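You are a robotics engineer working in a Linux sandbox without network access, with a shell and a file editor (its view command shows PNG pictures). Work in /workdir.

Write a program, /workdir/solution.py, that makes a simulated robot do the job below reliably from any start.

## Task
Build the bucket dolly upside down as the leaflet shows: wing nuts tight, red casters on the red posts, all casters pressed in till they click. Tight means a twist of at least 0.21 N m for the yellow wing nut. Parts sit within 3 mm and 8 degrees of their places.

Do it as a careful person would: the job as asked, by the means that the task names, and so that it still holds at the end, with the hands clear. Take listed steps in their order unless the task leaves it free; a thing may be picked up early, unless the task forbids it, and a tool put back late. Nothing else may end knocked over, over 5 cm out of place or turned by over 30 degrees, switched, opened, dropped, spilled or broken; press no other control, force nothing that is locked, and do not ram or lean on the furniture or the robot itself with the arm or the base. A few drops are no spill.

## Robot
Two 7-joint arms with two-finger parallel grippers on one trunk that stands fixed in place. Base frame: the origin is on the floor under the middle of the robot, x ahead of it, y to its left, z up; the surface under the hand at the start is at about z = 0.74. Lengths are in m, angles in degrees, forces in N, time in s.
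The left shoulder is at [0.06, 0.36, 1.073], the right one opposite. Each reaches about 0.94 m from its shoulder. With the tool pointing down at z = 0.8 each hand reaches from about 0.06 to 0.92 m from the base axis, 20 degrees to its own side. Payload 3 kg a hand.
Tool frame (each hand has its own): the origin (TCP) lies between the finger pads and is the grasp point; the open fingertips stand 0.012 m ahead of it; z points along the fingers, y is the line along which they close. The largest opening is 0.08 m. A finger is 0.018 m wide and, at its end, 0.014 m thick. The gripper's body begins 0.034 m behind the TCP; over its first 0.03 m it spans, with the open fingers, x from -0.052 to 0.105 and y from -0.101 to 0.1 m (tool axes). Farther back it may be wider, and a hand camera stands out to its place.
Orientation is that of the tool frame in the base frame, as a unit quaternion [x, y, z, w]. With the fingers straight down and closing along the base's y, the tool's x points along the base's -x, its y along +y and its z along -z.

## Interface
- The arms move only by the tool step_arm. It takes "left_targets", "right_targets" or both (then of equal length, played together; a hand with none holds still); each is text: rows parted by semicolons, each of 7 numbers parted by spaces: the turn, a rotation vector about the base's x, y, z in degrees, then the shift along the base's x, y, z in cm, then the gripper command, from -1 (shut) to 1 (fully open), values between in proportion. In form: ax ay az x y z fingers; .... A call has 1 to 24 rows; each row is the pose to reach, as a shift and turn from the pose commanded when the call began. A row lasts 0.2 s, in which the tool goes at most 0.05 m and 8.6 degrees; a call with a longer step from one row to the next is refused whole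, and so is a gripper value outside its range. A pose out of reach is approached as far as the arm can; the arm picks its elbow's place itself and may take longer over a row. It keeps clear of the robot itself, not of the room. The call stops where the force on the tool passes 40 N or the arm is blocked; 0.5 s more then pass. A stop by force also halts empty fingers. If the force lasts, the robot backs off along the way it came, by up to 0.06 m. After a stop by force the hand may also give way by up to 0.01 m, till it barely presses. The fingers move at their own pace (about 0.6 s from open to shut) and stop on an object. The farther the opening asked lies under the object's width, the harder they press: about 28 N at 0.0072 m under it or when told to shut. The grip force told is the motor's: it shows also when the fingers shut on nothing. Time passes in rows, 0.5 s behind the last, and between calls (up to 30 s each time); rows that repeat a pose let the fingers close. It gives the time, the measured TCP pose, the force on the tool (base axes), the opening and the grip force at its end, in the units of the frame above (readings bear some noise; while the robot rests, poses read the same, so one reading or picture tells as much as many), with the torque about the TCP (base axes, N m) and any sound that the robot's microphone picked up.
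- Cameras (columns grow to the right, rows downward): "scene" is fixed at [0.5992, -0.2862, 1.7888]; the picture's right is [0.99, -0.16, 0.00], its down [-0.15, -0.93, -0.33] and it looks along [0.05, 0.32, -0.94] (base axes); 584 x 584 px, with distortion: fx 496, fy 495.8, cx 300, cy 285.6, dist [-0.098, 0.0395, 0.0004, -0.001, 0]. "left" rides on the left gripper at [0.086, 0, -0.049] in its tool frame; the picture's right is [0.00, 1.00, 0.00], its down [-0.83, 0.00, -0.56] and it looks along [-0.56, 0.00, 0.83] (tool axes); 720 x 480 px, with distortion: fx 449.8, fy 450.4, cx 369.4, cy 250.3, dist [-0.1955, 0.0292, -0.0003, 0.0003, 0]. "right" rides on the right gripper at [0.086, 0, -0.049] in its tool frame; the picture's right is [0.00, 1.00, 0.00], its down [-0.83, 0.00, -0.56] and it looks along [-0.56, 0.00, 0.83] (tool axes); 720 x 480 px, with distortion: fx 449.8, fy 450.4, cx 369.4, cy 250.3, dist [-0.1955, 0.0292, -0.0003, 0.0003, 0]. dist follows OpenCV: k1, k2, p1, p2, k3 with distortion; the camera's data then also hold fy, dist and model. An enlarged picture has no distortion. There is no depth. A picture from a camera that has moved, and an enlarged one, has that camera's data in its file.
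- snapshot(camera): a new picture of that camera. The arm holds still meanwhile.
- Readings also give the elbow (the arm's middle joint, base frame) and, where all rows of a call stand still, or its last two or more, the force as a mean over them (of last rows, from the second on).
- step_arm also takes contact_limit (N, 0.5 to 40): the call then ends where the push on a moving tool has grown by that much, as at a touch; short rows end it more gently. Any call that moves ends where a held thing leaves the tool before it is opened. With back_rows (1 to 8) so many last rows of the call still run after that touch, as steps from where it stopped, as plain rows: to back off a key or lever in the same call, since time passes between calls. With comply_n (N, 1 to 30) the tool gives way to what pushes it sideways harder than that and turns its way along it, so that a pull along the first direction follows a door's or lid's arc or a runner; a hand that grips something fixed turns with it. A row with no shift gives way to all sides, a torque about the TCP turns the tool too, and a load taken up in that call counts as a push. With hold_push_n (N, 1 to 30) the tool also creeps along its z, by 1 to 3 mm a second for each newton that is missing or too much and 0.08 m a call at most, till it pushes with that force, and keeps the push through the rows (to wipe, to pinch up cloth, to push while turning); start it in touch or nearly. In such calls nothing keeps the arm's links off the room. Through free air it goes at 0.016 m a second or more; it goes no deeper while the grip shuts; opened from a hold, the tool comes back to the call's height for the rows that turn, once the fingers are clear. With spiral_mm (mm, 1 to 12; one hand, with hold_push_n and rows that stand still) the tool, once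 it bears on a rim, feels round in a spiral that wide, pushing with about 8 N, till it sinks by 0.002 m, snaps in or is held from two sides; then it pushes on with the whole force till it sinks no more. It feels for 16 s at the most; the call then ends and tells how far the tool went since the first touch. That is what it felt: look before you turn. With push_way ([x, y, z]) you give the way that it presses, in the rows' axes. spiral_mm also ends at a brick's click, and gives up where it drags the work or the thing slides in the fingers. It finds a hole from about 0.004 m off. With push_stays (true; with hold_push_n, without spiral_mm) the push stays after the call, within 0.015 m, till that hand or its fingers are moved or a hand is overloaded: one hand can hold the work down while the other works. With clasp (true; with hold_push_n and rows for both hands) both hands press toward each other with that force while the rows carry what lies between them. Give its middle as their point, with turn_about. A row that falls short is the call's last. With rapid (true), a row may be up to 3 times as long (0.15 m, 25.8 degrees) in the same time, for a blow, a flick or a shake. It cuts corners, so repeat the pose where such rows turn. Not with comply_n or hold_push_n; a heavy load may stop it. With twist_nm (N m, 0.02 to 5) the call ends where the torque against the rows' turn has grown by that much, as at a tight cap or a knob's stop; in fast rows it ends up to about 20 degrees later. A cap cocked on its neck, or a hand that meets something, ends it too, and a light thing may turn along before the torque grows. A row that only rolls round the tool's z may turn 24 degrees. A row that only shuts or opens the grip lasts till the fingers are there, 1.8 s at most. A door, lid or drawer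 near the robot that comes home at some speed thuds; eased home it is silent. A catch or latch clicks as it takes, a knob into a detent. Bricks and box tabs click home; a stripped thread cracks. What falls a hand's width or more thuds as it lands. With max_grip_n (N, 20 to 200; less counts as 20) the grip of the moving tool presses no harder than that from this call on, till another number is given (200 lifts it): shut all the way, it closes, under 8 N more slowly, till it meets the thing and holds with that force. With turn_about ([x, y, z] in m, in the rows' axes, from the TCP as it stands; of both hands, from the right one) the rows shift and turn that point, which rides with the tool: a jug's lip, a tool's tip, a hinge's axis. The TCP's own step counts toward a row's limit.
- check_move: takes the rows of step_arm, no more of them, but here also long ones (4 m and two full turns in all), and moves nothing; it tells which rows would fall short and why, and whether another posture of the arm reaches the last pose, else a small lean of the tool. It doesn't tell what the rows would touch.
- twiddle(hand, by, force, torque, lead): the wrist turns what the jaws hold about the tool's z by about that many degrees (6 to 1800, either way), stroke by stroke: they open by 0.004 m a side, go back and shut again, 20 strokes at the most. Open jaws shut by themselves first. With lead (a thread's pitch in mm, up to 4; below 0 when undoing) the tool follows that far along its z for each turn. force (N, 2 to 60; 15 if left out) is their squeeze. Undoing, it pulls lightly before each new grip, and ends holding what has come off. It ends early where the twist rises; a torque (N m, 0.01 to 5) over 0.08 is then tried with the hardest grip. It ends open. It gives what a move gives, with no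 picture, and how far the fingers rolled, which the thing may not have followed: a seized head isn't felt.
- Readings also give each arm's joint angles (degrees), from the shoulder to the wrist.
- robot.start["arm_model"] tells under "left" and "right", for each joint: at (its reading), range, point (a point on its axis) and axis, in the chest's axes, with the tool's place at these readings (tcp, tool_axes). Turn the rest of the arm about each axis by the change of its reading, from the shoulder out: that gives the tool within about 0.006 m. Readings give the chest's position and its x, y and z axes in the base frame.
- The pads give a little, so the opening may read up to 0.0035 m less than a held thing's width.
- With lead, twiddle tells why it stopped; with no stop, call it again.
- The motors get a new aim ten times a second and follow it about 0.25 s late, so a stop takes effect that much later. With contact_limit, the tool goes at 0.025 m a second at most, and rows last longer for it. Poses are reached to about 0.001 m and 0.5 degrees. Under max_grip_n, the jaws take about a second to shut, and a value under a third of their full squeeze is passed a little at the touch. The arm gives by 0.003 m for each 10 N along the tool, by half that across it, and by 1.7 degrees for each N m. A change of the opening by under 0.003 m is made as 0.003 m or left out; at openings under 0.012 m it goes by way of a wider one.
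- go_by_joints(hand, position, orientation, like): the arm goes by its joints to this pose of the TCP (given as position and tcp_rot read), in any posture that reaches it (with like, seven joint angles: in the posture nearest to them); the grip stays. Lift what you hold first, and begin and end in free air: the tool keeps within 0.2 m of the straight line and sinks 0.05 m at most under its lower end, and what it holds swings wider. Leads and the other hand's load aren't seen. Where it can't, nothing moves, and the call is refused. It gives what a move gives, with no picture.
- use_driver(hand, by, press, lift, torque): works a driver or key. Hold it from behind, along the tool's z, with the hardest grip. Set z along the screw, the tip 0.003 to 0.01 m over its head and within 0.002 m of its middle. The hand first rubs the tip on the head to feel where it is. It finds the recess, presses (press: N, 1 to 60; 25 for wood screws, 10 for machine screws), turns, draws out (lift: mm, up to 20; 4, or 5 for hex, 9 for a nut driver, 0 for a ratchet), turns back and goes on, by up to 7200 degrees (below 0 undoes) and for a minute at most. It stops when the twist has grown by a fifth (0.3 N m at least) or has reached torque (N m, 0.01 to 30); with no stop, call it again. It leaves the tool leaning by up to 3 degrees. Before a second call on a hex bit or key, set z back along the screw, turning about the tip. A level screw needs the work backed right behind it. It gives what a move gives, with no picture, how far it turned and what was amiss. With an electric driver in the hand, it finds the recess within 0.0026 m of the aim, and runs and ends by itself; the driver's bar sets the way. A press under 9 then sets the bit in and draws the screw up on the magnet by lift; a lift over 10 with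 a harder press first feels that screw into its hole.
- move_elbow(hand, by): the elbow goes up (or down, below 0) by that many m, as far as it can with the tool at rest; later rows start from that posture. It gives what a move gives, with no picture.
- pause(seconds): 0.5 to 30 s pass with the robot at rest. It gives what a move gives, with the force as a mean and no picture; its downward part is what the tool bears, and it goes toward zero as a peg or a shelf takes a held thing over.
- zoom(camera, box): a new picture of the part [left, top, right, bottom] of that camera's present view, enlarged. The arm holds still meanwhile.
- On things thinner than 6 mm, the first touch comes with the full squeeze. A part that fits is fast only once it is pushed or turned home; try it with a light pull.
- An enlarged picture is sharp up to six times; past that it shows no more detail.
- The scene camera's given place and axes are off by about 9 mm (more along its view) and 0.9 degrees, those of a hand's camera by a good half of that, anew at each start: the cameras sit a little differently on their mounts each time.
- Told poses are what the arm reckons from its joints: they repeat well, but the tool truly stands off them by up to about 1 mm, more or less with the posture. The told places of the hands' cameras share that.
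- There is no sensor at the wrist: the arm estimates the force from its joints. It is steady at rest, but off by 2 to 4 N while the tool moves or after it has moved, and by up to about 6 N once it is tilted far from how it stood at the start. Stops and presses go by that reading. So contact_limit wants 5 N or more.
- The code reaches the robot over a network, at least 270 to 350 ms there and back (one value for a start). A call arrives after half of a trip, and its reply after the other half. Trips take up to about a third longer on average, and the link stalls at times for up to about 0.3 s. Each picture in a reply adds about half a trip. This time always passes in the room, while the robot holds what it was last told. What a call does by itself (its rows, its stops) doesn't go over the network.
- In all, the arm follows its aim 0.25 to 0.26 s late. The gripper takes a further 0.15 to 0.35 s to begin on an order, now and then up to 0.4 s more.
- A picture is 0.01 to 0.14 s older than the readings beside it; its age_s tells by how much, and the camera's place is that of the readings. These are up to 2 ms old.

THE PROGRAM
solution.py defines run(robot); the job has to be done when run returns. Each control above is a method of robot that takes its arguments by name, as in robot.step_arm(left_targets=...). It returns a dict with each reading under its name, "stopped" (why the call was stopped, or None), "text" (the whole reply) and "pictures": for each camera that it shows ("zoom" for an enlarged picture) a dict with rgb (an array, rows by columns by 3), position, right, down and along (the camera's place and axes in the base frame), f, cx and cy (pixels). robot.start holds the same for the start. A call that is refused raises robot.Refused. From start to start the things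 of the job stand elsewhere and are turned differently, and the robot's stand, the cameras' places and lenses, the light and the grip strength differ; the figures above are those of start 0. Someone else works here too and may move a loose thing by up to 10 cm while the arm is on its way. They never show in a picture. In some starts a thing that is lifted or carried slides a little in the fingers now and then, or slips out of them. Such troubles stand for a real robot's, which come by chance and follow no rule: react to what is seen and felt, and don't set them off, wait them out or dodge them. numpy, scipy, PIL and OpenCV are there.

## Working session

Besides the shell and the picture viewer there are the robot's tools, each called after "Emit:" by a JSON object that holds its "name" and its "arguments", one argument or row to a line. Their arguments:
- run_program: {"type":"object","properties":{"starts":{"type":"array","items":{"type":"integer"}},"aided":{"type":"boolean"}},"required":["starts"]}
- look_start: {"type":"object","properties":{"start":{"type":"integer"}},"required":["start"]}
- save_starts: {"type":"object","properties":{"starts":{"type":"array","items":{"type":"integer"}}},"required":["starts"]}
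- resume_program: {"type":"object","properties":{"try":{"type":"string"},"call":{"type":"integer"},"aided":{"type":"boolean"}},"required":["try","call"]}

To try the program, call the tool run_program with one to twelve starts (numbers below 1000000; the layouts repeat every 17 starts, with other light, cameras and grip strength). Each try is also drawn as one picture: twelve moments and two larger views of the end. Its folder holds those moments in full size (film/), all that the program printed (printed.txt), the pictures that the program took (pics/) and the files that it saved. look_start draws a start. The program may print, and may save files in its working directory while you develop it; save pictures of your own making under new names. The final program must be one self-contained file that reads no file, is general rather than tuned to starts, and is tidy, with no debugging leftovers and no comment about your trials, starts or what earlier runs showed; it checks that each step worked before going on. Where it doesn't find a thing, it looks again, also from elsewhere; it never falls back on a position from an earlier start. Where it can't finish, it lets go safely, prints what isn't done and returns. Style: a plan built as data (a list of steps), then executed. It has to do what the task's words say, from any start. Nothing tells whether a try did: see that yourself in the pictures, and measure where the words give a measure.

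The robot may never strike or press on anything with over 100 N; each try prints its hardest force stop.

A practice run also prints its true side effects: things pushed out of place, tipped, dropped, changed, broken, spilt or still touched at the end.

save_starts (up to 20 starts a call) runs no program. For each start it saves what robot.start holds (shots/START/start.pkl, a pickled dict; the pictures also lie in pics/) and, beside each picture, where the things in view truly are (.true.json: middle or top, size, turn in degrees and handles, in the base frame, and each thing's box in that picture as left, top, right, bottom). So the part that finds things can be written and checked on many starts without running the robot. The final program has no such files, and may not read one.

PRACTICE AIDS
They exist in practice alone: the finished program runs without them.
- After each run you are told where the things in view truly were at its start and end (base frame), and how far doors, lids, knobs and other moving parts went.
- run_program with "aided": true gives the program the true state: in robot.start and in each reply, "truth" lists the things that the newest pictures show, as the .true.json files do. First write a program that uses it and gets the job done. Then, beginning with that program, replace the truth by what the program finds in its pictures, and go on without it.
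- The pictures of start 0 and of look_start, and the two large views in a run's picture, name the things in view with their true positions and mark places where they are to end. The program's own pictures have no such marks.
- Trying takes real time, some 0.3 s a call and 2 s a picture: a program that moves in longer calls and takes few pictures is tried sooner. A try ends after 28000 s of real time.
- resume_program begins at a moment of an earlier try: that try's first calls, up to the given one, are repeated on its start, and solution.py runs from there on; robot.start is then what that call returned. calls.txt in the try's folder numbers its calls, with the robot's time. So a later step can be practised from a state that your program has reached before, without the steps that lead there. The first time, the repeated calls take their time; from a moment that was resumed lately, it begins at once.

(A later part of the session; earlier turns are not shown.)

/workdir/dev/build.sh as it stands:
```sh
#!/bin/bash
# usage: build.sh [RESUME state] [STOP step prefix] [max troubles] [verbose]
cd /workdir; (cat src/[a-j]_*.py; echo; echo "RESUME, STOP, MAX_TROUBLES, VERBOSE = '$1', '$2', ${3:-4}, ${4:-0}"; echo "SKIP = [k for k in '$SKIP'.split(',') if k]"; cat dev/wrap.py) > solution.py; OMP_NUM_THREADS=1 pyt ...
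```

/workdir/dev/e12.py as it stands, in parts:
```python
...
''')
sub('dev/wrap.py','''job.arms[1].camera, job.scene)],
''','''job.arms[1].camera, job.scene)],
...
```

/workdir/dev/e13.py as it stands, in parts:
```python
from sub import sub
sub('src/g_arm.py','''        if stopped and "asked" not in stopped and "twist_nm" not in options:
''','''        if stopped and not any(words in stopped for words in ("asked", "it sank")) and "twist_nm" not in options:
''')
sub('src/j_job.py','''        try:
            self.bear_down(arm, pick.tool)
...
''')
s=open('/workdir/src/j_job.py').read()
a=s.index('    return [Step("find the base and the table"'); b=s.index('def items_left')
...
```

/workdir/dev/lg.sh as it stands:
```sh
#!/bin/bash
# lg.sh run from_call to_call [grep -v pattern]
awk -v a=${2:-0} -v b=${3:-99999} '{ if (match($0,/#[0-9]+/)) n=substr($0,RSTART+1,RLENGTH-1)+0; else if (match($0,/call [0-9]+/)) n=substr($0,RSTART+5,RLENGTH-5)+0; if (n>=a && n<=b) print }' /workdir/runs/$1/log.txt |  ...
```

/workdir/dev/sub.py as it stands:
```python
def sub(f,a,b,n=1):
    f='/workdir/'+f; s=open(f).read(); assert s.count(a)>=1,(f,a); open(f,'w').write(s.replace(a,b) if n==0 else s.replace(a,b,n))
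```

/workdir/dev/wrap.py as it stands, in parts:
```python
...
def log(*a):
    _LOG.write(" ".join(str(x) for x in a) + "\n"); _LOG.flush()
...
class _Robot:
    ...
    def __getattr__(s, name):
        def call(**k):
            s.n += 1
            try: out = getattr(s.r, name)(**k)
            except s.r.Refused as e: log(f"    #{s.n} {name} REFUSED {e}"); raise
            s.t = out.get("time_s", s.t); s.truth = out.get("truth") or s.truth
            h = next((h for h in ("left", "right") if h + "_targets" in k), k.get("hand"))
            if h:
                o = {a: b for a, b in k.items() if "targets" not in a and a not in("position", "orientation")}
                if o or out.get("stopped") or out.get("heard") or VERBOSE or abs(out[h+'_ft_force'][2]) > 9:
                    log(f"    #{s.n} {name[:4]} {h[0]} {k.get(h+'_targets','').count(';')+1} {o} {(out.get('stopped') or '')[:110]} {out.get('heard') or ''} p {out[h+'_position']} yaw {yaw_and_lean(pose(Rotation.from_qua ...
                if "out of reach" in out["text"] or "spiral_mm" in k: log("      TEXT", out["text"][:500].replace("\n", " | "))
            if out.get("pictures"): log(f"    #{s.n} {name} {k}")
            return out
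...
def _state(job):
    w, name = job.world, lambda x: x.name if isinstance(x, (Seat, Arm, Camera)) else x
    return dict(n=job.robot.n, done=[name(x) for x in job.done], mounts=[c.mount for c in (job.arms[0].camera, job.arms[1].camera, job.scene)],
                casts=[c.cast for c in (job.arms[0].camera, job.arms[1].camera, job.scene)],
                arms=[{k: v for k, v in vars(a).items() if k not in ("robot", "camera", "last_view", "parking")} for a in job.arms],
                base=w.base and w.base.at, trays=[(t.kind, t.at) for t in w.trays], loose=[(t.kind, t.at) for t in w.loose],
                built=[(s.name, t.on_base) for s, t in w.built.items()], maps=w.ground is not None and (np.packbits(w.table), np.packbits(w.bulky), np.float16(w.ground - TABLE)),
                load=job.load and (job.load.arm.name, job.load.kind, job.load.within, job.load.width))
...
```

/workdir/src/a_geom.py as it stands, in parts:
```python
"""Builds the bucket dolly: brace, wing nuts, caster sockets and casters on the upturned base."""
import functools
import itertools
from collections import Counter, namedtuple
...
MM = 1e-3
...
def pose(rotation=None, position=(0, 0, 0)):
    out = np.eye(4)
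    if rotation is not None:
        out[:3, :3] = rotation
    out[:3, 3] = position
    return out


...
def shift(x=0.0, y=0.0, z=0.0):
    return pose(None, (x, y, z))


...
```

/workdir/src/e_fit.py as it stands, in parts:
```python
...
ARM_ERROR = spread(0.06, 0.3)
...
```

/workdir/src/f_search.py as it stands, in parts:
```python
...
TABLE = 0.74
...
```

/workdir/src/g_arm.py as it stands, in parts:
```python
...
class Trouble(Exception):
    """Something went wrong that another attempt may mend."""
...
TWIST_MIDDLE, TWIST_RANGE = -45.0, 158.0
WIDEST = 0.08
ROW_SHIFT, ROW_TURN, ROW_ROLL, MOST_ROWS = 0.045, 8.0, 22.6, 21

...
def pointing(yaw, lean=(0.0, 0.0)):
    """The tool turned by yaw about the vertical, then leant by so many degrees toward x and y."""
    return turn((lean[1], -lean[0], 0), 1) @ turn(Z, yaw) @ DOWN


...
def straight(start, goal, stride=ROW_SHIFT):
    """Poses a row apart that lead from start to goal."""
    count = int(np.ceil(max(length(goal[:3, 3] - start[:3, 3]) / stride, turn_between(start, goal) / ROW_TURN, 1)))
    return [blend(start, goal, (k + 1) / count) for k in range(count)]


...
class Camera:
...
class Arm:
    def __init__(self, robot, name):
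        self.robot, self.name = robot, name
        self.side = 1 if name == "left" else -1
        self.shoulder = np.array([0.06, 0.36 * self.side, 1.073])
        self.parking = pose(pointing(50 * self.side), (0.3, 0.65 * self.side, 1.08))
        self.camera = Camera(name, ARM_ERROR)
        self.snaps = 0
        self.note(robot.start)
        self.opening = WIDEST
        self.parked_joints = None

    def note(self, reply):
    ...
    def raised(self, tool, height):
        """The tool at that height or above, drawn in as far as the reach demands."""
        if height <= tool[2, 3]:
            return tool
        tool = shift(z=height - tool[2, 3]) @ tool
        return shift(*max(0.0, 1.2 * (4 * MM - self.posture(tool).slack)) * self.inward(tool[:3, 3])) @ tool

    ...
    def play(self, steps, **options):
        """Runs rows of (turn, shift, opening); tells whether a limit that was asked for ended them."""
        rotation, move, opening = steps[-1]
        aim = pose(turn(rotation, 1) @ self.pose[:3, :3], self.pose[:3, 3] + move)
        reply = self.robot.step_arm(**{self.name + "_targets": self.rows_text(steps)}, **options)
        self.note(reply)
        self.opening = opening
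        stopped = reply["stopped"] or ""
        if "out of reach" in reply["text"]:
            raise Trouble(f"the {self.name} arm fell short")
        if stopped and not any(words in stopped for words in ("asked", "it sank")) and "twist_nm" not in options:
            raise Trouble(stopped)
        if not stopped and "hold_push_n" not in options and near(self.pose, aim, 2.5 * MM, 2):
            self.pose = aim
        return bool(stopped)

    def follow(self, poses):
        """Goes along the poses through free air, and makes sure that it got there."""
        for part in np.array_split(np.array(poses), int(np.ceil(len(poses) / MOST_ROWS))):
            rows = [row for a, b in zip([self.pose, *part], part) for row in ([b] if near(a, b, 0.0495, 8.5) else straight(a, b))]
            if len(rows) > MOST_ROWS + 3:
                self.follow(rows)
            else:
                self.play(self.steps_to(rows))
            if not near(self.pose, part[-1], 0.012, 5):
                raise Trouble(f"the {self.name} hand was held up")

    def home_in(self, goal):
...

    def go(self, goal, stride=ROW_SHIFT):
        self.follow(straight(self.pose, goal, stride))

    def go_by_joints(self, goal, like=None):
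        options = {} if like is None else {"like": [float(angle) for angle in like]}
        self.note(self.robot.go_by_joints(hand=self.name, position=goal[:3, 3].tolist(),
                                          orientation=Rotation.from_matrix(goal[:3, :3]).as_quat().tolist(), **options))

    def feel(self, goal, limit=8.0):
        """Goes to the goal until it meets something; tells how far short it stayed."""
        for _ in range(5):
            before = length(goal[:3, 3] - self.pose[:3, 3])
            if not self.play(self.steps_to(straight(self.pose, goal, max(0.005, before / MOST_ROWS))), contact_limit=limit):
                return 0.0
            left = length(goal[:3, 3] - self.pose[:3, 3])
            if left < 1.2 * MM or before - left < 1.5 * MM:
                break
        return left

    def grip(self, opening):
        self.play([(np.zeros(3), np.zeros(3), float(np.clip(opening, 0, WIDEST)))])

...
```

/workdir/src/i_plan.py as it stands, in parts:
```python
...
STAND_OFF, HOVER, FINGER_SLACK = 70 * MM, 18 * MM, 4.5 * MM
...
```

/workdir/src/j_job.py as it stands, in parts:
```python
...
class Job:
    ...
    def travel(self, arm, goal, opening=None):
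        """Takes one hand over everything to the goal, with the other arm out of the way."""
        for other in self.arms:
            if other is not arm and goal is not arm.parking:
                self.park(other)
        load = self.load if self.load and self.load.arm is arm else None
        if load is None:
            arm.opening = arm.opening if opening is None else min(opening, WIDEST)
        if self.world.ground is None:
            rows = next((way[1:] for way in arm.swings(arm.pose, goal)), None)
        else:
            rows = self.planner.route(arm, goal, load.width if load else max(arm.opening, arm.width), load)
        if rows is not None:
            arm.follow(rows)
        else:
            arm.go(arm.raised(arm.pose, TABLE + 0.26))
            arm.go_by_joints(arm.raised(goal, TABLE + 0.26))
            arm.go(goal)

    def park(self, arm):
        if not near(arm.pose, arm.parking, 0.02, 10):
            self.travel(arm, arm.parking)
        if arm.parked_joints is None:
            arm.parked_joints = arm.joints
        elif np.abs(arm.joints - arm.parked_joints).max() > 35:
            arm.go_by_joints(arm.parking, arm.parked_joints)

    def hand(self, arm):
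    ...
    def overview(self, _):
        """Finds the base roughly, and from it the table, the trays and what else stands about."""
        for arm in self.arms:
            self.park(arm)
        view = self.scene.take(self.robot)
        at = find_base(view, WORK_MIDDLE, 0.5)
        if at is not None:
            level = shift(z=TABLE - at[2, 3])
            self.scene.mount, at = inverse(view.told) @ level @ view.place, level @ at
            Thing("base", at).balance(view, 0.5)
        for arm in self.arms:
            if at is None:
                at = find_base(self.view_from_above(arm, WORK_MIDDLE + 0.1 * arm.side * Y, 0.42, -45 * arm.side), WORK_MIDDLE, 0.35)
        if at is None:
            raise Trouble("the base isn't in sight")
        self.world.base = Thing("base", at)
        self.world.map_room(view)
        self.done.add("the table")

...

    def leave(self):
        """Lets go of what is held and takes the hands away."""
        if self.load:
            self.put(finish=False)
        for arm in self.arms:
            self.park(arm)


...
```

Emit:
{"name": "run_program", "arguments": {
  "starts": [120,121,122,123,124,125]
}}

```text
start 120: the program ran to its end; ended at 1026 s after 439 calls; force stops 1, the hardest at 40 N; side effects: none; picture: runs/025_start120/film.png
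truly, at the start (base frame, m): dolly base middle [0.686, -0.046, 0.773], turned -92.0 degrees; three-armed brace middle [0.824, 0.21, 0.755], turned -92.0 degrees; white caster socket middle [0.757, 0.338, 0.756], turned 113.0 degrees; white caster socket middle [0.601, 0.267, 0.76], turned -158.0 degrees; white caster socket middle [0.613, 0.168, 0.76], turned -92.0 degrees; white caster socket middle [0.562, 0.335, 0.756], turned -92.0 degrees; white caster socket middle [0.622, 0.338, 0.756], turned 16.0 degrees; yellow wing nut middle [0.726, 0.287, 0.753], turned 0.0 degrees; yellow wing nut middle [0.735, 0.242, 0.753], turned -167.0 degrees; yellow wing nut middle [0.718, 0.164, 0.753], turned -2.0 degrees; grey caster middle [0.603, -0.295, 0.791], turned -93.0 degrees; red caster middle [0.708, -0.38, 0.756], turned -144.0 degrees; grey caster middle [0.731, -0.303, 0.791], turned -93.0 degrees; grey caster middle [0.795, -0.306, 0.791], turned -93.0 degrees; red caster middle [0.858, -0.31, 0.791], turned -93.0 degrees; teal caster tray middle [0.731, -0.3, 0.757], turned -93.0 degrees
truly, at the end (base frame, m): dolly base middle [0.679, -0.065, 0.773], turned -97.0 degrees; three-armed brace middle [0.68, -0.066, 0.787], turned -97.0 degrees; white caster socket middle [0.8, -0.08, 0.798], turned -67.0 degrees; white caster socket middle [0.691, -0.196, 0.798], turned 13.0 degrees; yellow wing nut middle [0.724, -0.071, 0.791], turned -59.0 degrees; yellow wing nut middle [0.643, -0.01, 0.791], turned 149.0 degrees; yellow wing nut middle [0.631, -0.11, 0.791], turned -32.0 degrees; grey caster middle [0.799, -0.091, 0.831], turned -97.0 degrees; red caster middle [0.537, -0.13, 0.831], turned -172.0 degrees; grey caster middle [0.722, 0.048, 0.831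], turned -96.0 degrees; grey caster middle [0.69, -0.207, 0.831], turned -97.0 degrees; red caster middle [0.566, 0.018, 0.831], turned -97.0 degrees
The dolly is built.

start 121: the program ran to its end; ended at 1222 s after 495 calls; force stops 1, the hardest at 40 N; side effects: none; picture: runs/025_start121/film.png
truly, at the start (base frame, m): dolly base middle [0.793, -0.103, 0.773], turned -96.0 degrees; three-armed brace middle [0.86, 0.17, 0.755], turned -90.0 degrees; white caster socket middle [0.65, 0.22, 0.76], turned -90.0 degrees; white caster socket middle [0.65, 0.17, 0.76], turned -90.0 degrees; white caster socket middle [0.65, 0.12, 0.76], turned -90.0 degrees; white caster socket middle [0.764, 0.183, 0.76], turned 41.0 degrees; white caster socket middle [0.702, 0.151, 0.76], turned -99.0 degrees; yellow wing nut middle [0.697, 0.286, 0.749], turned 32.0 degrees; yellow wing nut middle [0.793, 0.284, 0.749], turned 134.0 degrees; yellow wing nut middle [0.755, 0.12, 0.753], turned 0.0 degrees; grey caster middle [0.648, -0.345, 0.791], turned -94.0 degrees; red caster middle [0.725, -0.432, 0.757], turned -168.0 degrees; grey caster middle [0.726, -0.362, 0.76], turned 78.0 degrees; grey caster middle [0.841, -0.392, 0.761], turned -110.0 degrees; red caster middle [0.951, -0.325, 0.76], turned 165.0 degrees; grey socket tray middle [0.78, 0.17, 0.748], turned -90.0 degrees
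truly, at the end (base frame, m): dolly base middle [0.727, -0.15, 0.773], turned -100.0 degrees; three-armed brace middle [0.729, -0.151, 0.787], turned -100.0 degrees; white caster socket middle [0.732, -0.282, 0.798], turned -88.0 degrees; white caster socket middle [0.778, -0.029, 0.798], turned -87.0 degrees; white caster socket middle [0.62, -0.051, 0.798], turned -87.0 degrees; white caster socket middle [0.593, -0.207, 0.798], turned 32.0 degrees; yellow wing nut middle [0.771, -0.158, 0.791], turned 102.0 degrees; yellow wing nut middle [0.694, -0.094, 0.791], turned 109.0 degrees; yellow wing nut middle [0.677, -0.192, 0.791], turned 66.0 degrees; grey caster middle [0.776, -0.04, 0.831], turned -101.0 degrees; red caster middle [0.611, -0.046, 0.831], turned 154.0 degrees; grey caster middle [0.721, -0.283, 0.831], turned -175.0 degrees; grey caster middle [0.839, -0.165, 0.831], turned 139.0 degrees; red caster middle [0.593, -0.218, 0.831], turned -85.0 degrees
The dolly is built.

start 122: the program ran to its end; ended at 1171 s after 472 calls; force stops 1, the hardest at 40 N; side effects: none; picture: runs/025_start122/film.png
truly, at the start (base frame, m): dolly base middle [0.71, -0.149, 0.773], turned 177.0 degrees; three-armed brace middle [0.81, 0.12, 0.755], turned -90.0 degrees; white caster socket middle [0.661, 0.234, 0.756], turned -171.0 degrees; white caster socket middle [0.715, 0.114, 0.76], turned 139.0 degrees; white caster socket middle [0.6, 0.07, 0.76], turned -90.0 degrees; white caster socket middle [0.65, 0.17, 0.76], turned -90.0 degrees; white caster socket middle [0.642, 0.087, 0.76], turned -104.0 degrees; yellow wing nut middle [0.584, 0.132, 0.753], turned 67.0 degrees; yellow wing nut middle [0.727, 0.237,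 0.749], turned -40.0 degrees; yellow wing nut middle [0.705, 0.07, 0.753], turned 0.0 degrees; grey caster middle [0.602, -0.398, 0.791], turned -90.0 degrees; red caster middle [0.811, -0.497, 0.756], turned 116.0 degrees; grey caster middle [0.729, -0.426, 0.76], turned -114.0 degrees; grey caster middle [0.794, -0.398, 0.791], turned -90.0 degrees; red caster middle [0.858, -0.398, 0.791], turned -90.0 degrees; grey socket tray middle [0.73, 0.12, 0.748], turned -90.0 degrees
truly, at the end (base frame, m): dolly base middle [0.709, -0.159, 0.773], turned 170.0 degrees; three-armed brace middle [0.71, -0.16, 0.787], turned 170.0 degrees; yellow wing nut middle [0.701, -0.203, 0.791], turned 27.0 degrees; yellow wing nut middle [0.667, -0.109, 0.791], turned -44.0 degrees; yellow wing nut middle [0.766, -0.127, 0.791], turned -33.0 degrees; grey caster middle [0.831, -0.221, 0.831], turned -85.0 degrees; red caster middle [0.643, -0.02, 0.831], turned 155.0 degrees; grey caster middle [0.567, -0.165, 0.831], turned -176.0 degrees; grey caster middle [0.688, -0.29, 0.831], turned -85.0 degrees; red caster middle [0.815, -0.062, 0.831], turned -56.0 degrees
stand the casters in the sockets, red on red: stopped in row 5 (right hand): the held thing left the tool; the commanded pose is now the measured one
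The dolly is built.

start 123: the program ran to its end; ended at 905 s after 367 calls; force stops 0; side effects: dolly caster0 is still touched; picture: runs/025_start123/film.png
truly, at the start (base frame, m): dolly base middle [0.715, -0.16, 0.773], turned -85.0 degrees; three-armed brace middle [0.81, 0.12, 0.755], turned -90.0 degrees; white caster socket middle [0.649, 0.12, 0.76], turned -43.0 degrees; white caster socket middle [0.612, 0.216, 0.756], turned 35.0 degrees; white caster socket middle [0.6, 0.07, 0.76], turned -90.0 degrees; white caster socket middle [0.664, 0.186, 0.76], turned -10.0 degrees; white caster socket middle [0.71, 0.171, 0.76], turned -52.0 degrees; yellow wing nut middle [0.696, 0.238, 0.749], turned 23.0 degrees; yellow wing nut middle [0.755, 0.234, 0.749], turned -11.0 degrees; yellow wing nut middle [0.705, 0.07, 0.753], turned 0.0 degrees; grey caster middle [0.602, -0.398, 0.791], turned -90.0 degrees; red caster middle [0.666, -0.398, 0.791], turned -90.0 degrees; grey caster middle [0.783, -0.368, 0.76], turned -93.0 degrees; grey caster middle [0.809, -0.432, 0.76], turned -119.0 degrees; red caster middle [0.913, -0.439, 0.756], turned 106.0 degrees; grey socket tray middle [0.73, 0.12, 0.748], turned -90.0 degrees
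truly, at the end (base frame, m): dolly base middle [0.713, -0.162, 0.773], turned -92.0 degrees; three-armed brace middle [0.692, -0.174, 0.787], turned 148.0 degrees; white caster socket middle [0.745, -0.035, 0.798], turned -46.0 degrees; white caster socket middle [0.835, -0.166, 0.798], turned 35.0 degrees; white caster socket middle [0.592, -0.079, 0.798], turned -88.0 degrees; white caster socket middle [0.738, -0.291, 0.798], turned -13.0 degrees; white caster socket middle [0.588, -0.238, 0.798], turned 164.0 degrees; yellow wing nut middle [0.672, -0.111, 0.791], turned -9.0 degrees; yellow wing nut middle [0.758, -0.163, 0.791], turned 0.0 degrees; yellow wing nut middle [0.669, -0.211, 0.791], turned -149.0 degrees; grey caster middle [0.743, -0.052, 0.902], turned -152.0 degrees; red caster middle [0.666, -0.398, 0.791], turned -90.0 degrees; grey caster middle [0.783, -0.368, 0.76], turned -93.0 degrees; grey caster middle [0.809, -0.432, 0.76], turned -119.0 degrees; red caster middle [0.84, -0.551, 0.756], turned 45.0 degrees; grey socket tray middle [0.73, 0.12, 0.748], turned -90.0 degrees
lay the brace over the studs: the brace isn't where it was
stand the casters in the sockets, red on red: the right arm fell short
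get clear: the right arm fell short
stand the casters in the sockets, red on red: the right arm fell short
get clear: the right arm fell short
stand the casters in the sockets, red on red: the right arm fell short
get clear: the right arm fell short
stand the casters in the sockets, red on red: the right arm fell short
get clear: the right arm fell short
stand the casters in the sockets, red on red: the right arm fell short
get clear: the right arm fell short
stand the casters in the sockets, red on red: the right arm fell short
get clear: the right arm fell short
stand the casters in the sockets, red on red: the right arm fell short
get clear: the right arm fell short

start 124: the program ran to its end; ended at 1287 s after 495 calls; force stops 1, the hardest at 40 N; side effects: none; picture: runs/025_start124/film.png
truly, at the start (base frame, m): dolly base middle [0.727, -0.103, 0.773], turned -178.0 degrees; three-armed brace middle [0.807, 0.163, 0.755], turned -91.0 degrees; white caster socket middle [0.598, 0.219, 0.76], turned -91.0 degrees; white caster socket middle [0.753, 0.285, 0.756], turned -122.0 degrees; white caster socket middle [0.596, 0.119, 0.76], turned -91.0 degrees; white caster socket middle [0.669, 0.158, 0.76], turned -128.0 degrees; white caster socket middle [0.601, 0.263, 0.756], turned 96.0 degrees; yellow wing nut middle [0.703, 0.216, 0.753], turned -1.0 degrees; yellow wing nut middle [0.677, 0.287, 0.749], turned 36.0 degrees; yellow wing nut middle [0.701, 0.116, 0.753], turned -1.0 degrees; grey caster middle [0.602, -0.348, 0.791], turned -90.0 degrees; red caster middle [0.671, -0.428, 0.756], turned 84.0 degrees; grey caster middle [0.818, -0.412, 0.759], turned 59.0 degrees; grey caster middle [0.825, -0.336,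 0.76], turned 165.0 degrees; red caster middle [0.904, -0.361, 0.759], turned 176.0 degrees; teal caster tray middle [0.73, -0.345, 0.757], turned -90.0 degrees
truly, at the end (base frame, m): dolly base middle [0.697, -0.107, 0.773], turned 173.0 degrees; three-armed brace middle [0.697, -0.109, 0.787], turned 174.0 degrees; white caster socket middle [0.79, 0.005, 0.798], turned -122.0 degrees; white caster socket middle [0.822, -0.15, 0.798], turned -134.0 degrees; yellow wing nut middle [0.752, -0.071, 0.791], turned 178.0 degrees; yellow wing nut middle [0.692, -0.152, 0.791], turned -55.0 degrees; yellow wing nut middle [0.652, -0.06, 0.791], turned -41.0 degrees; grey caster middle [0.82, -0.161, 0.831], turned -97.0 degrees; red caster middle [0.624, 0.016, 0.831], turned -141.0 degrees; grey caster middle [0.673, -0.227, 0.831], turned 173.0 degrees; grey caster middle [0.557, -0.125, 0.831], turned -156.0 degrees; red caster middle [0.794, 0.016, 0.831], turned 69.0 degrees
The dolly is built.

start 125: the program ran to its end; ended at 1157 s after 480 calls; force stops 0; side effects: none; picture: runs/025_start125/film.png
truly, at the start (base frame, m): dolly base middle [0.698, -0.057, 0.773], turned -82.0 degrees; three-armed brace middle [0.81, 0.22, 0.755], turned -90.0 degrees; white caster socket middle [0.73, 0.338, 0.756], turned 32.0 degrees; white caster socket middle [0.673, 0.317, 0.756], turned -164.0 degrees; white caster socket middle [0.6, 0.17, 0.76], turned -90.0 degrees; white caster socket middle [0.558, 0.25, 0.756], turned 46.0 degrees; white caster socket middle [0.561, 0.338, 0.756], turned 4.0 degrees; yellow wing nut middle [0.705, 0.27, 0.753], turned 0.0 degrees; yellow wing nut middle [0.705, 0.22, 0.753], turned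 0.0 degrees; yellow wing nut middle [0.705, 0.17, 0.753], turned 0.0 degrees; grey caster middle [0.602, -0.298, 0.791], turned -90.0 degrees; red caster middle [0.666, -0.298, 0.791], turned -90.0 degrees; grey caster middle [0.736, -0.398, 0.756], turned 89.0 degrees; grey caster middle [0.797, -0.316, 0.76], turned 27.0 degrees; red caster middle [0.88, -0.313, 0.766], turned -52.0 degrees; grey socket tray middle [0.73, 0.22, 0.748], turned -90.0 degrees
truly, at the end (base frame, m): dolly base middle [0.678, -0.091, 0.773], turned -87.0 degrees; three-armed brace middle [0.66, -0.104, 0.787], turned 154.0 degrees; white caster socket middle [0.561, -0.177, 0.798], turned 33.0 degrees; yellow wing nut middle [0.723, -0.088, 0.791], turned -37.0 degrees; yellow wing nut middle [0.633, -0.043, 0.791], turned -28.0 degrees; yellow wing nut middle [0.639, -0.143, 0.791], turned -47.0 degrees; grey caster middle [0.801, -0.094, 0.831], turned -87.0 degrees; red caster middle [0.552, -0.03, 0.831], turned -87.0 degrees; grey caster middle [0.704, -0.221, 0.831], turned -161.0 degrees; grey caster middle [0.689, 0.036, 0.831], turned -163.0 degrees; red caster middle [0.551, -0.181, 0.831], turned -161.0 degrees
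The dolly is built.
```

```bash
cd /workdir; for s in 120 121 122 123 124 125; do echo "## $s $(tail -1 runs/025_start$s/log.txt)"; grep -n "TROUBLE\|NO ROUTE" runs/025_start$s/log.txt | cut -c1-140 | head -4; done; n=$(grep -n "fell short" runs/025_start123/log.txt | head -1 | cut -d: -f1); sed -n "$((n-25)),$((n+14))p" runs/025_start123/log.txt | grep -v snapshot | cut -c1-420
```

```text
## 120 end [call 439, t 1020, real 2062, cpu 216]
## 121 end [call 495, t 1217, real 2423, cpu 286]
## 122 end [call 472, t 1166, real 2241, cpu 265]
422:  TROUBLE stopped in row 5 (right hand): the held thing left the tool; the commanded pose is now the measured one
## 123 end [call 367, t 905, real 1701, cpu 160]
65:  TROUBLE the brace isn't where it was
359:  TROUBLE the right arm fell short
363:  TROUBLE the right arm fell short
367:  TROUBLE the right arm fell short
## 124 end [call 495, t 1282, real 2487, cpu 298]
## 125 end [call 480, t 1152, real 2305, cpu 272]
  pick socket c0.6 w26/35 l (0.709,0.171,0.779) lean 10@51 tw 128 bend 34 sl 135 part [710.0, 171.8, 744.4] yaw 6.7 tilt 0.1 [0s]
    #328 step l 7 {'contact_limit': 8.0}   p [0.7097, 0.1701, 0.7795] yaw 51.8 F [-2.5, -0.9, 2.6] Tz 0.07 w 0.0351
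    shut w 0.0246 F [-2.5, -0.9, 2.7]
  grasped w 0.0246 f 30.6 joints [-4.0, 49.0, 24.0, 96.0, -43.0, 42.0, 97.0]
  place socket 4 c1.7 l (0.588,-0.237,0.817) lean 10@-92 tw -5 bend 50 sl 32 t0 [0s]
  held q 0.88 turn [0.0, -0.8, -0.0] shift [-0.1, -0.0, -0.0]  joints [18.0, 72.0, 54.0, 60.0, -50.0, 62.0, -27.0]
  review base:0.83 caster t:0.59 grey cas:0.72 grey cas:0.75 red cast:0.71 | base [699.8, -160.9, 740.2] yaw -91.5 tilt 0.0 [4s]
    #335 step l 5 {'contact_limit': 8.0}   p [0.5881, -0.2367, 0.8216] yaw -91.3 F [-1.1, -1.1, 1.0] Tz 0.22 w 0.0246
  review base:0.82 caster t:0.71 grey cas:0.72 grey cas:0.83 grey cas:0.75 red cast:0.71 socket:0.97 | base [699.7, -160.6, 740.5] yaw -91.5 tilt 0.0 [4s]
  seen socket q 0.97 [588.2, -237.5, 782.5] yaw -135.6 tilt 0.1  hand yaw -91.3
  sits socket 4 True [0.3, -0.3, -0.2] yaw -44.2 tilt 0.1
== stand the casters in the sockets, red on red [call 338, t 838, real 1599, cpu 152]
  pick grey caster c2.9 w30/39 r (0.602,-0.396,0.811) lean 0@99 tw -49 bend 27 sl 260 part [602.4, -387.3, 775.2] yaw -89.9 tilt 0.2 [1s]
    #340 go_b l 1 {'hand': 'left', 'like': [-24.4, -33.8, -23.5, 147.5, -14.2, 64.7, 11.9]}   p [0.2998, 0.6496, 1.0797] yaw 50.1 F [0.0, -1.1, 0.7] Tz -0.07 w 0.0346
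  review base:0.65 caster t:0.78 red cast:0.79 grey cas:0.75 grey cas:0.85 | base [699.3, -161.4, 740.3] yaw -91.7 tilt 0.0 [3s]
  seen grey caster q 0.85 [601.7, -387.1, 774.9] yaw -90.2 tilt 0.1  hand yaw 90.4
  pick grey caster c1.2 w30/39 r (0.602,-0.396,0.811) lean 0@32 tw -49 bend 27 sl 262 part [601.7, -387.1, 774.9] yaw -90.2 tilt 0.1 [0s]
    #344 step r 7 {'contact_limit': 8.0}   p [0.6015, -0.3961, 0.8114] yaw 89.8 F [0.7, -0.3, 1.2] Tz 0.23 w 0.0386
    shut w 0.0305 F [0.3, -0.3, 1.2]
  grasped w 0.0305 f 29.5 joints [122.0, -41.0, -128.0, 124.0, -53.0, 41.0, -59.0]
  place caster 2 c1.8 r (0.745,-0.043,0.851) lean 0@111 tw -19 bend 57 sl 53 t0 [0s]
      TEXT time_s: 875.2 | left_position: [0.3, 0.6495, 1.0801] | left_tcp_rot: [-0.423, 0.906, -0.001, 0.0] | left_ft_force: [-1.9, 0.2, -0.4] | left_ft_torque: [0.01, -0.11, -0.01] | left_width: 0.0346 | left_gripper_force: 0.1 | left_joint angles: [-25.1, -33.6, -23.0, 147.3, -13.7, 64.9, 11.4] | left_elbow: [-0.055, 0.3422, 1.3781] | right_position: [0.7432, -0.0493, 0.8955] | right_tcp_rot: [-0.694, 0.72, 0.004,
  TROUBLE the right arm fell short
== get clear [call 347, t 875, real 1651, cpu 157]
    shut w 0.0305 F [0.5, -0.3, -0.2]
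      TEXT time_s: 878.0 | left_position: [0.2995, 0.6499, 1.08] | left_tcp_rot: [-0.423, 0.906, -0.001, -0.001] | left_ft_force: [-1.7, 0.1, -0.6] | left_ft_torque: [0.06, -0.08, 0.02] | left_width: 0.0346 | left_gripper_force: 0.0 | left_joint angles: [-25.1, -33.6, -23.0, 147.3, -13.7, 64.9, 11.4] | left_elbow: [-0.055, 0.3422, 1.3781] | right_position: [0.7433, -0.05, 0.9185] | right_tcp_rot: [-0.695, 0.719, 0.00
  TROUBLE the right arm fell short
== stand the casters in the sockets, red on red [call 349, t 878, real 1656, cpu 157]
  place caster 2 c1.5 r (0.740,-0.042,0.851) lean 0@111 tw 12 bend 56 sl 57 t0 [0s]
      TEXT time_s: 879.8 | left_position: [0.2996, 0.6498, 1.0801] | left_tcp_rot: [-0.423, 0.906, -0.001, -0.001] | left_ft_force: [-1.8, 0.0, -0.5] | left_ft_torque: [0.07, -0.09, 0.02] | left_width: 0.0346 | left_gripper_force: 0.0 | left_joint angles: [-25.1, -33.6, -23.0, 147.3, -13.7, 64.9, 11.4] | left_elbow: [-0.055, 0.3422, 1.3781] | right_position: [0.7427, -0.0503, 0.9128] | right_tcp_rot: [-0.645, 0.764, 
  TROUBLE the right arm fell short
== get clear [call 350, t 880, real 1659, cpu 158]
    shut w 0.0305 F [1.2, -0.8, 0.0]
      TEXT time_s: 882.4 | left_position: [0.2995, 0.6498, 1.08] | left_tcp_rot: [-0.423, 0.906, -0.001, -0.001] | left_ft_force: [-1.5, -0.2, -0.6] | left_ft_torque: [0.08, -0.07, 0.01] | left_width: 0.0346 | left_gripper_force: 0.0 | left_joint angles: [-25.1, -33.6, -23.0, 147.3, -13.7, 64.9, 11.4] | left_elbow: [-0.055, 0.3422, 1.3781] | right_position: [0.743, -0.0509, 0.93] | right_tcp_rot: [-0.645, 0.764, 0.00
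  TROUBLE the right arm fell short
== stand the casters in the sockets, red on red [call 352, t 882, real 1663, cpu 158]
  place caster 1 c1.5 r (0.832,-0.174,0.851) lean 0@111 tw -15 bend 67 sl 13 t0 [0s]
```

View /workdir/runs/025_start123/film.png

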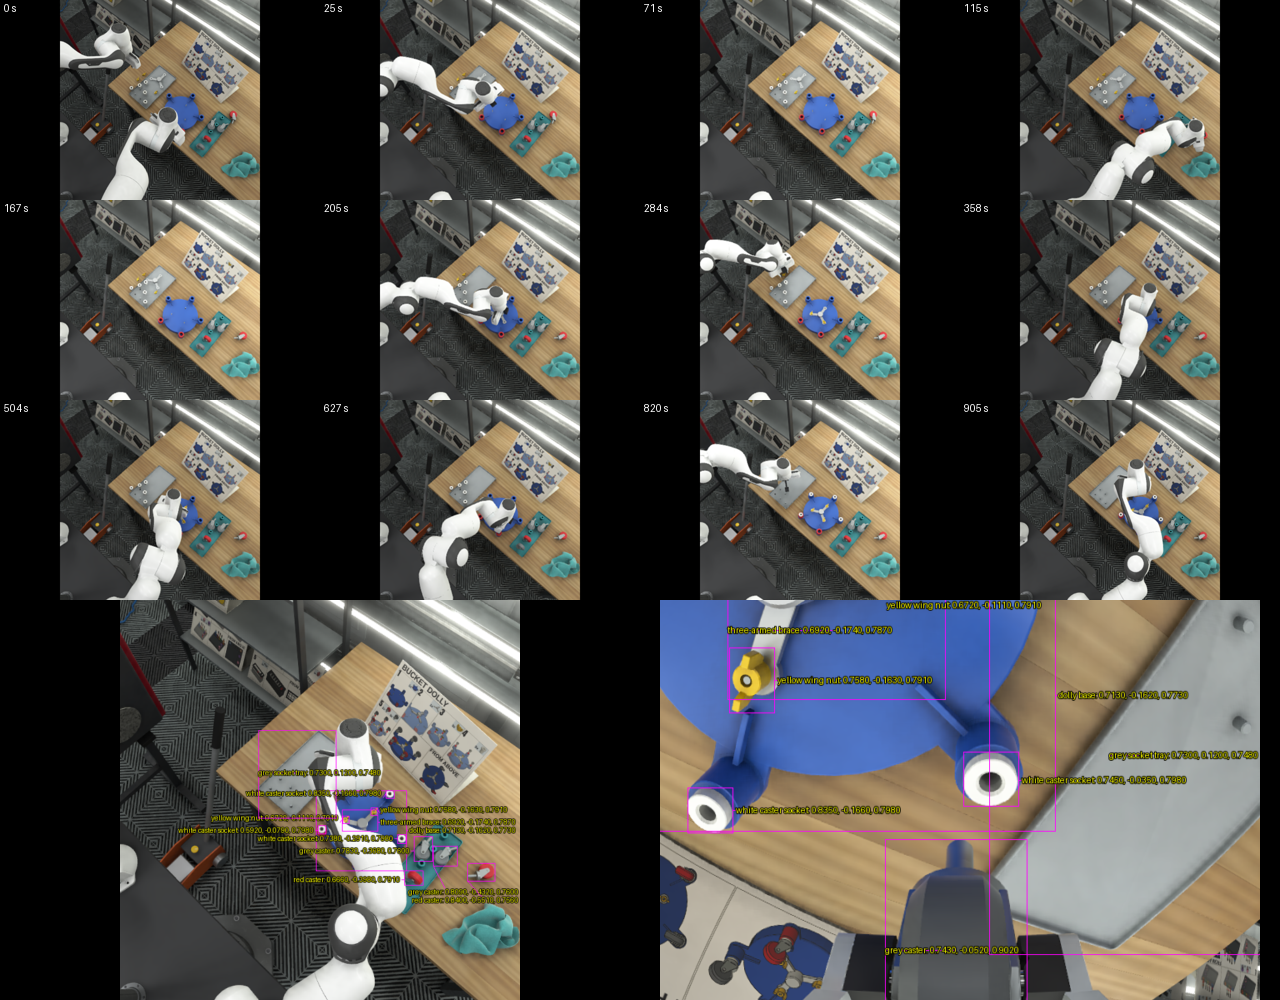

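```bash
cd /workdir; python - <<'EOF'
import re,glob,pickle,numpy as np
for f in sorted(glob.glob('runs/02[3-5]_*/log.txt')):
    J=np.array([eval(m) for m in re.findall(r'joints (\[[^\]]*\])',open(f).read())])
    print(f[5:17],len(J),'min',J.min(0),'max',J.max(0),'flipped',(J[:,1]<0).sum(), 'go_b',open(f).read().count('go_b'))
s=pickle.load(open('shots/0/start.pkl','rb')); print(s['arm_model']['right'])
EOF
grep -h "go_b" runs/025_start123/log.txt | cut -c1-150 | head -5;  W=200 dev/lg.sh 025_start123 44 68 | head -24
```

```text
023_start102 37 min [ -36.   20.  -59.   45. -120.  -24. -189.] max [ 62.  77.  76. 143.  68.  74.  92.] flipped 0 go_b 4
023_start109 47 min [ -28.   27.  -39.   46.  -84.   -0. -148.] max [ 40.  81.  47. 125.  58.  77.  81.] flipped 0 go_b 4
024_start104 3 min [ -25.   38.   -5.   34.  -32.   25. -140.] max [ 12.  86.  18. 107.  29.  36. -49.] flipped 0 go_b 2
024_start110 38 min [ -21.   23.  -30.   47.  -21.  -20. -130.] max [ 42.  75.  62. 124.  43.  70.  79.] flipped 0 go_b 3
024_start115 35 min [ -30.   23.   -5.   41.  -65.   17. -149.] max [ 33.  72.  51. 128.  53.  78.  75.] flipped 0 go_b 3
024_start116 40 min [ -61.   32.  -25.   36. -111.   -3. -161.] max [ 58.  85.  69. 131.  37.  72.  96.] flipped 0 go_b 3
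025_start120 29 min [-53.  27.   3.  41. -44.   6. -99.] max [ 31.  73.  64. 140.  27.  68.  81.] flipped 0 go_b 2
025_start121 35 min [ -44.   31.  -23.   33.  -52.    5. -154.] max [ 48.  87.  72. 124.  60.  78.  84.] flipped 0 go_b 2
025_start122 34 min [ -26.   20.  -25.   47.  -62.   -3. -177.] max [ 40.  73.  55. 128.  47.  67.  76.] flipped 0 go_b 2
025_start123 22 min [ -24.  -41. -128.   45.  -56.   27. -120.] max [122.  74.  54. 126.  26.  66.  97.] flipped 1 go_b 3
025_start124 37 min [ -42.   22.  -50.   42.  -86.   10. -157.] max [ 64.  78.  49. 130.  49.  74.  75.] flipped 0 go_b 3
025_start125 35 min [-71.  30.   3.  36. -65.  28. -97.] max [ 44.  82.  77. 125.  14.  75.  90.] flipped 0 go_b 3
{'at': [16.73, 6.26, 5.59, 119.5, -0.78, 54.21, 22.73], 'range': [[-164.0, 164.0], [-99.0, 99.0], [-164.0, 164.0], [6.0, 174.0], [-164.0, 164.0], [-33.0, 179.0], [-209.0, 119.0]], 'point': [[0.06, -0.36, 0.0], [0.06, -0.36, 0.0], [0.093, -0.3501, 0.3141], [0.1689, -0.3189, 0.3052], [0.5012, -0.1808, 0.1479], [0.5012, -0.1808, 0.1479], [0.5825, -0.1468, 0.041]], 'axis': [[0.0, 0.0, 1.0], [-0.2879, 0.9577, 0.0], [0.1045, 0.0314, 0.994], [-0.3793, 0.9252, 0.0106], [0.7487, 0.3137, -0.584], [-0.3866, 0.9222, -0.0004], [0.0011, 0.0, -1.0]], 'slides': [False, False, False, False, False, False, False], 'tcp': [0.5826, -0.1468, -0.059], 'tool_axes': [[-1.0, -0.0003, -0.0011], [-0.0003, 1.0, 0.0], [0.0011, 0.0, -1.0]]}
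    #14 go_b l 1 {'hand': 'left', 'like': [-24.4, -33.8, -23.5, 147.5, -14.2, 64.7, 11.9]}   p [0.3003, 0.6494, 1.0799] yaw 49.9 F [-1.7, 0.3, 2.7] Tz
    #25 go_b r 1 {'hand': 'right', 'like': [-25.9, -33.6, -22.4, 147.5, -13.3, 64.5, 11.0]}   p [0.3001, -0.6504, 1.0796] yaw -50.0 F [1.1, -0.9, 1.6]
    #340 go_b l 1 {'hand': 'left', 'like': [-24.4, -33.8, -23.5, 147.5, -14.2, 64.7, 11.9]}   p [0.2998, 0.6496, 1.0797] yaw 50.1 F [0.0, -1.1, 0.7] T
  review base:0.76 | base [702.1, -161.0, 739.8] yaw -84.5 tilt 0.0 [1s]
  seen base q 0.76 [702.1, -161.0, 739.8] yaw -84.5 tilt 0.0  hand yaw 50.5
  pick base c0.7 w34/47 r (0.601,-0.250,0.801) lean 0@154 tw 6 bend 26 sl 251 part [702.1, -161.0, 739.8] yaw -84.5 tilt 0.0 [0s]
  shift [-0.02 -0.01  0.  ]
    #46 step r 7 {cl: 8.0}   p [0.6005, -0.2502, 0.8011] yaw 50.4 F [1.7, 0.5, 1.3] Tz 0.21 w 0.0468
    shut w 0.0328 F [0.9, -0.2, 0.9]
  grasped w 0.0328 f 30.6 joints [19.0, 28.0, -7.0, 126.0, 8.0, 27.0, -45.0]
    #48 step r 5 {cl: 16}   p [0.5816, -0.2602, 0.8011] yaw 50.6 F [1.9, -1.2, 1.2] Tz 0.08 w 0.0328
== bring the other far parts nearer [call 52, t 147, real 258, cpu 49]
== lay the brace over the studs [call 52, t 147, real 258, cpu 49]
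  pick brace c2.0 w36/45 l (0.794,0.119,0.766) lean 10@45 tw 117 bend 48 sl 41 part [794.8, 119.6, 744.0] yaw 30.0 tilt 0.2 [0s]
  review socket t:0.91 brace:0.13 socket:0.97 nut:0.92 | base [682.6, -170.6, 739.6] yaw -84.5 tilt 0.0 [2s]
  seek brace 1 [[769.0, 136.0, 759.0, 0]] [1s]
  TROUBLE the brace isn't where it was
== get clear [call 55, t 157, real 274, cpu 51]
== find the parts [call 57, t 162, real 279, cpu 51]
== lay the brace over the studs [call 62, t 167, real 298, cpu 58]
  pick brace c2.0 w36/45 l (0.768,0.135,0.766) lean 10@47 tw 121 bend 42 sl 69 part [768.6, 135.2, 744.5] yaw 32.0 tilt 0.2 [0s]
  review socket t:0.92 socket:0.94 nut:0.93 nut:0.89 brace:0.95 | base [682.7, -170.3, 739.7] yaw -84.5 tilt 0.0 [1s]
  seen brace q 0.95 [769.2, 136.3, 744.6] yaw 32.3 tilt 0.1  hand yaw 47.1
  pick brace c0.6 w36/45 l (0.769,0.136,0.767) lean 10@47 tw 121 bend 42 sl 69 part [769.2, 136.3, 744.6] yaw 32.3 tilt 0.1 [0s]
    #66 step l 7 {cl: 8.0}   p [0.7682, 0.1345, 0.7664] yaw 47.1 F [-0.1, -2.8, 3.7] Tz 0.09 w 0.0449
    shut w 0.0351 F [-0.4, -2.7, 4.4]
  grasped w 0.0351 f 30.3 joints [17.0, 57.0, 3.0, 77.0, -17.0, 43.0, 78.0]
```

```bash
cd /workdir/dev; cat > e14.py <<'EOF'
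from sub import sub
sub('src/a_geom.py','import functools\n','import contextlib\nimport functools\n')
sub('src/g_arm.py','''WIDEST = 0.08
''','''READY_JOINTS, PARKED_JOINTS = (0, 14, 0, 108, 0, 58, -45), (-25, -33, -23, 147, -14, 65, 11)
WIDEST = 0.08
''')
sub('src/g_arm.py','''        self.camera = Camera(name, ARM_ERROR)
        self.snaps = 0
        self.note(robot.start)
        self.opening = WIDEST
        self.parked_joints = None
''','''        self.ready = pose(pointing(TWIST_MIDDLE * self.side), (0.68, 0.36 * self.side, 1.03))
        self.camera = Camera(name, ARM_ERROR)
        self.snaps, self.opening, self.fell_short = 0, WIDEST, False
        self.note(robot.start)
''')
sub('src/g_arm.py','''        if "out of reach" in reply["text"]:
''','''        if "out of reach" in reply["text"]:
            self.fell_short = True
''')
sub('src/g_arm.py','''                raise Trouble(f"the {self.name} hand was held up")
''','''                self.fell_short = True
                raise Trouble(f"the {self.name} hand was held up")
''')
sub('src/g_arm.py','''    def feel(self, goal''','''    def unfold(self):
        """Brings the arm into its usual posture; rows that start with the shoulder leaning back may flip it."""
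        with contextlib.suppress(Trouble):
            self.go(self.raised(self.pose, TABLE + 0.26))
        if self.pose[2, 3] < TABLE + 0.2:
            raise Trouble(f"the {self.name} hand doesn't get up")
        self.fell_short = False
        self.go_by_joints(self.ready, READY_JOINTS)

    def feel(self, goal''')
sub('src/g_arm.py','''    def go(self, goal, stride=ROW_SHIFT):
        self.follow(straight(self.pose, goal, stride))
''','''    def go(self, goal, stride=ROW_SHIFT):
        if goal is not self.pose:
            self.follow(straight(self.pose, goal, stride))
''')
sub('src/j_job.py','''        load = self.load if self.load and self.load.arm is arm else None
''','''        if arm.fell_short or arm.joints[1] < 0:
            arm.unfold()
        load = self.load if self.load and self.load.arm is arm else None
''')
sub('src/j_job.py','''        if arm.parked_joints is None:
            arm.parked_joints = arm.joints
        elif np.abs(arm.joints - arm.parked_joints).max() > 35:
            arm.go_by_joints(arm.parking, arm.parked_joints)
''','''        if np.abs(arm.joints - PARKED_JOINTS).max() > 35:
            arm.go_by_joints(arm.parking, PARKED_JOINTS)
''')
s=open('/workdir/src/j_job.py').read()
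a=s.index('        for arm in self.arms:\n            if self.load and self.load.arm is arm:\n                arm.grip(0)'); b=s.index('    def leave(self)')
s=s[:a]+'''        holder = self.load and self.load.arm
        if holder:
            holder.grip(0)
            self.load.fumbles += 1
            if holder.width < 1.5 * MM:
                self.load = None
        if not self.load or self.load.fumbles > 2:
            self.done.discard("the parts")
        for arm in self.arms:
            if self.load and arm is holder:
                arm.go(arm.raised(arm.pose, arm.pose[2, 3] + 0.03), 0.01)
            elif arm.pose[2, 3] < TABLE + 0.2:
                arm.grip(arm.width + 2 * FINGER_SLACK if arm.opening == 0 and arm.width > 1.5 * MM else arm.opening)
                arm.go(arm.pose @ shift(z=-0.05), 0.015)

'''+s[b:]
open('/workdir/src/j_job.py','w').write(s)
sub('dev/wrap.py','''if k not in ("robot", "camera", "last_view", "parking")}''','''if k not in ("robot", "camera", "last_view", "parking", "ready")}''')
sub('dev/wrap.py','''w {out[h+'_width']}")''','''w {out[h+'_width']}" + (f" J {out[h+'_joint angles']}" if name[:4] == "go_b" else ""))''')
EOF
python e14.py; cd ..; W=250 dev/lg.sh 025_start122 395 440 | grep -B12 -A14 "left the tool" | cut -c1-230;  ls runs/025_start123/st | sort -n | tail -22 | tr '\n' ' '
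```

```text
168.gz 211.gz 268.gz 282.gz 296.gz 310.gz 323.gz 338.gz 347.gz 349.gz 350.gz 352.gz 353.gz 355.gz 356.gz 358.gz 359.gz 361.gz 362.gz 364.gz 365.gz 367.gz 
```

```bash
cd /workdir; sed -n 412,450p runs/025_start122/log.txt | grep -v "snapshot\|zoom" | cut -c1-220; dev/build.sh 025_start123/st/349.gz 'press' 5
```

```text
== stand the casters in the sockets, red on red [call 376, t 945, real 1820, cpu 175]
  pick grey caster c15.9 w10/16 r (0.759,-0.427,0.768) lean 0@-61 tw 64 bend 41 sl 99 part [747.8, -422.4, 760.7] yaw -114.0 tilt 90.4 [14s]
  review caster t:0.91 grey cas:0.84 | base [711.1, -147.2, 740.5] yaw 169.4 tilt 0.0 [1s]
  seen grey caster q 0.84 [747.9, -423.7, 760.4] yaw -114.2 tilt 89.8  hand yaw -23.9
  pick grey caster c14.4 w10/16 r (0.759,-0.429,0.768) lean 0@-141 tw 64 bend 42 sl 96 part [747.9, -423.7, 760.4] yaw -114.2 tilt 89.8 [1s]
    #380 step r 7 {'contact_limit': 8.0}   p [0.7585, -0.4284, 0.7684] yaw -24.0 F [0.1, 0.8, 0.7] Tz -0.18 w 0.0164
    shut w 0.0088 F [-0.2, 0.5, 0.3]
  grasped w 0.0088 f 31.2 joints [-9.0, 51.0, 4.0, 87.0, -6.0, 42.0, 22.0]
    #382 step r 5 {} stopped in row 5 (right hand): the held thing left the tool; the commanded pose is now the measured one  p [0.7584, -0.4283, 0.8026] yaw -24.0 F [1.0, 1.4, -0.6] Tz -0.33 w 0.0
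  TROUBLE stopped in row 5 (right hand): the held thing left the tool; the commanded pose is now the measured one
== get clear [call 382, t 977, real 1867, cpu 191]
    shut w 0.0 F [1.0, 1.3, -0.6]
    shut w 0.0 F [1.2, 1.3, -0.6]
== find the parts [call 385, t 981, real 1871, cpu 191]
  seek grey caster 1 [[717.0, -423.0, 760.0, 86]] [3s]
== stand the casters in the sockets, red on red [call 390, t 984, real 1900, cpu 207]
  pick grey caster c16.5 w50/56 r (0.717,-0.425,0.771) lean 10@92 tw -13 bend 40 sl 131 part [755.8, -424.8, 759.5] yaw -112.4 tilt 85.8 [6s]
  review base:0.60 caster t:0.75 grey cas:0.82 | base [712.1, -144.7, 741.0] yaw 169.5 tilt 0.0 [3s]
  seen grey caster q 0.82 [756.2, -424.3, 761.5] yaw -112.1 tilt 86.3  hand yaw 38.1
  pick grey caster c14.5 w50/56 r (0.718,-0.425,0.773) lean 11@88 tw -14 bend 39 sl 133 part [756.2, -424.3, 761.5] yaw -112.1 tilt 86.3 [2s]
    #394 step r 7 {'contact_limit': 8.0}   p [0.7181, -0.4264, 0.7731] yaw 38.0 F [-1.2, -1.0, 0.0] Tz 0.07 w 0.0558
    shut w 0.0484 F [-1.1, -0.5, 0.0]
  grasped w 0.0484 f 31.4 joints [-11.0, 45.0, 4.0, 98.0, 13.0, 39.0, -56.0]
  place a free spot c12.8 r (0.735,-0.497,0.767) lean 1@-45 tw 19 bend 38 sl 114 t91 [4s]
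  held q 0.89 turn [-0.2, 0.4, 0.2] shift [-0.1, -0.2, 1.1]  joints [-4.0, 47.0, -8.0, 93.0, 9.0, 40.0, -32.0]
  review  | base [712.1, -144.7, 741.0] yaw 169.5 tilt 0.0 [0s]
    #400 step r 1 {'contact_limit': 6} stopped in row 1 (right hand): the force on the tool changed by as much as was asked; the commanded pose now l  p [0.734, -0.4978, 0.7688] yaw 14.7 F [-0.5, 0.8, -1.2] Tz 0.03 w 0.0
  review caster t:0.72 grey cas:0.83 | base [712.1, -144.7, 741.0] yaw 169.5 tilt 0.0 [1s]
  seen grey caster q 0.83 [768.7, -516.0, 756.0] yaw -137.7 tilt 89.8  hand yaw 14.8
== stand the casters in the sockets, red on red [call 403, t 1037, real 1974, cpu 223]
  pick grey caster c8.5 w50/59 r (0.734,-0.496,0.759) lean 40@-68 tw -13 bend 35 sl 133 part [768.7, -516.0, 756.0] yaw -137.7 tilt 89.8 [4s]
built
```

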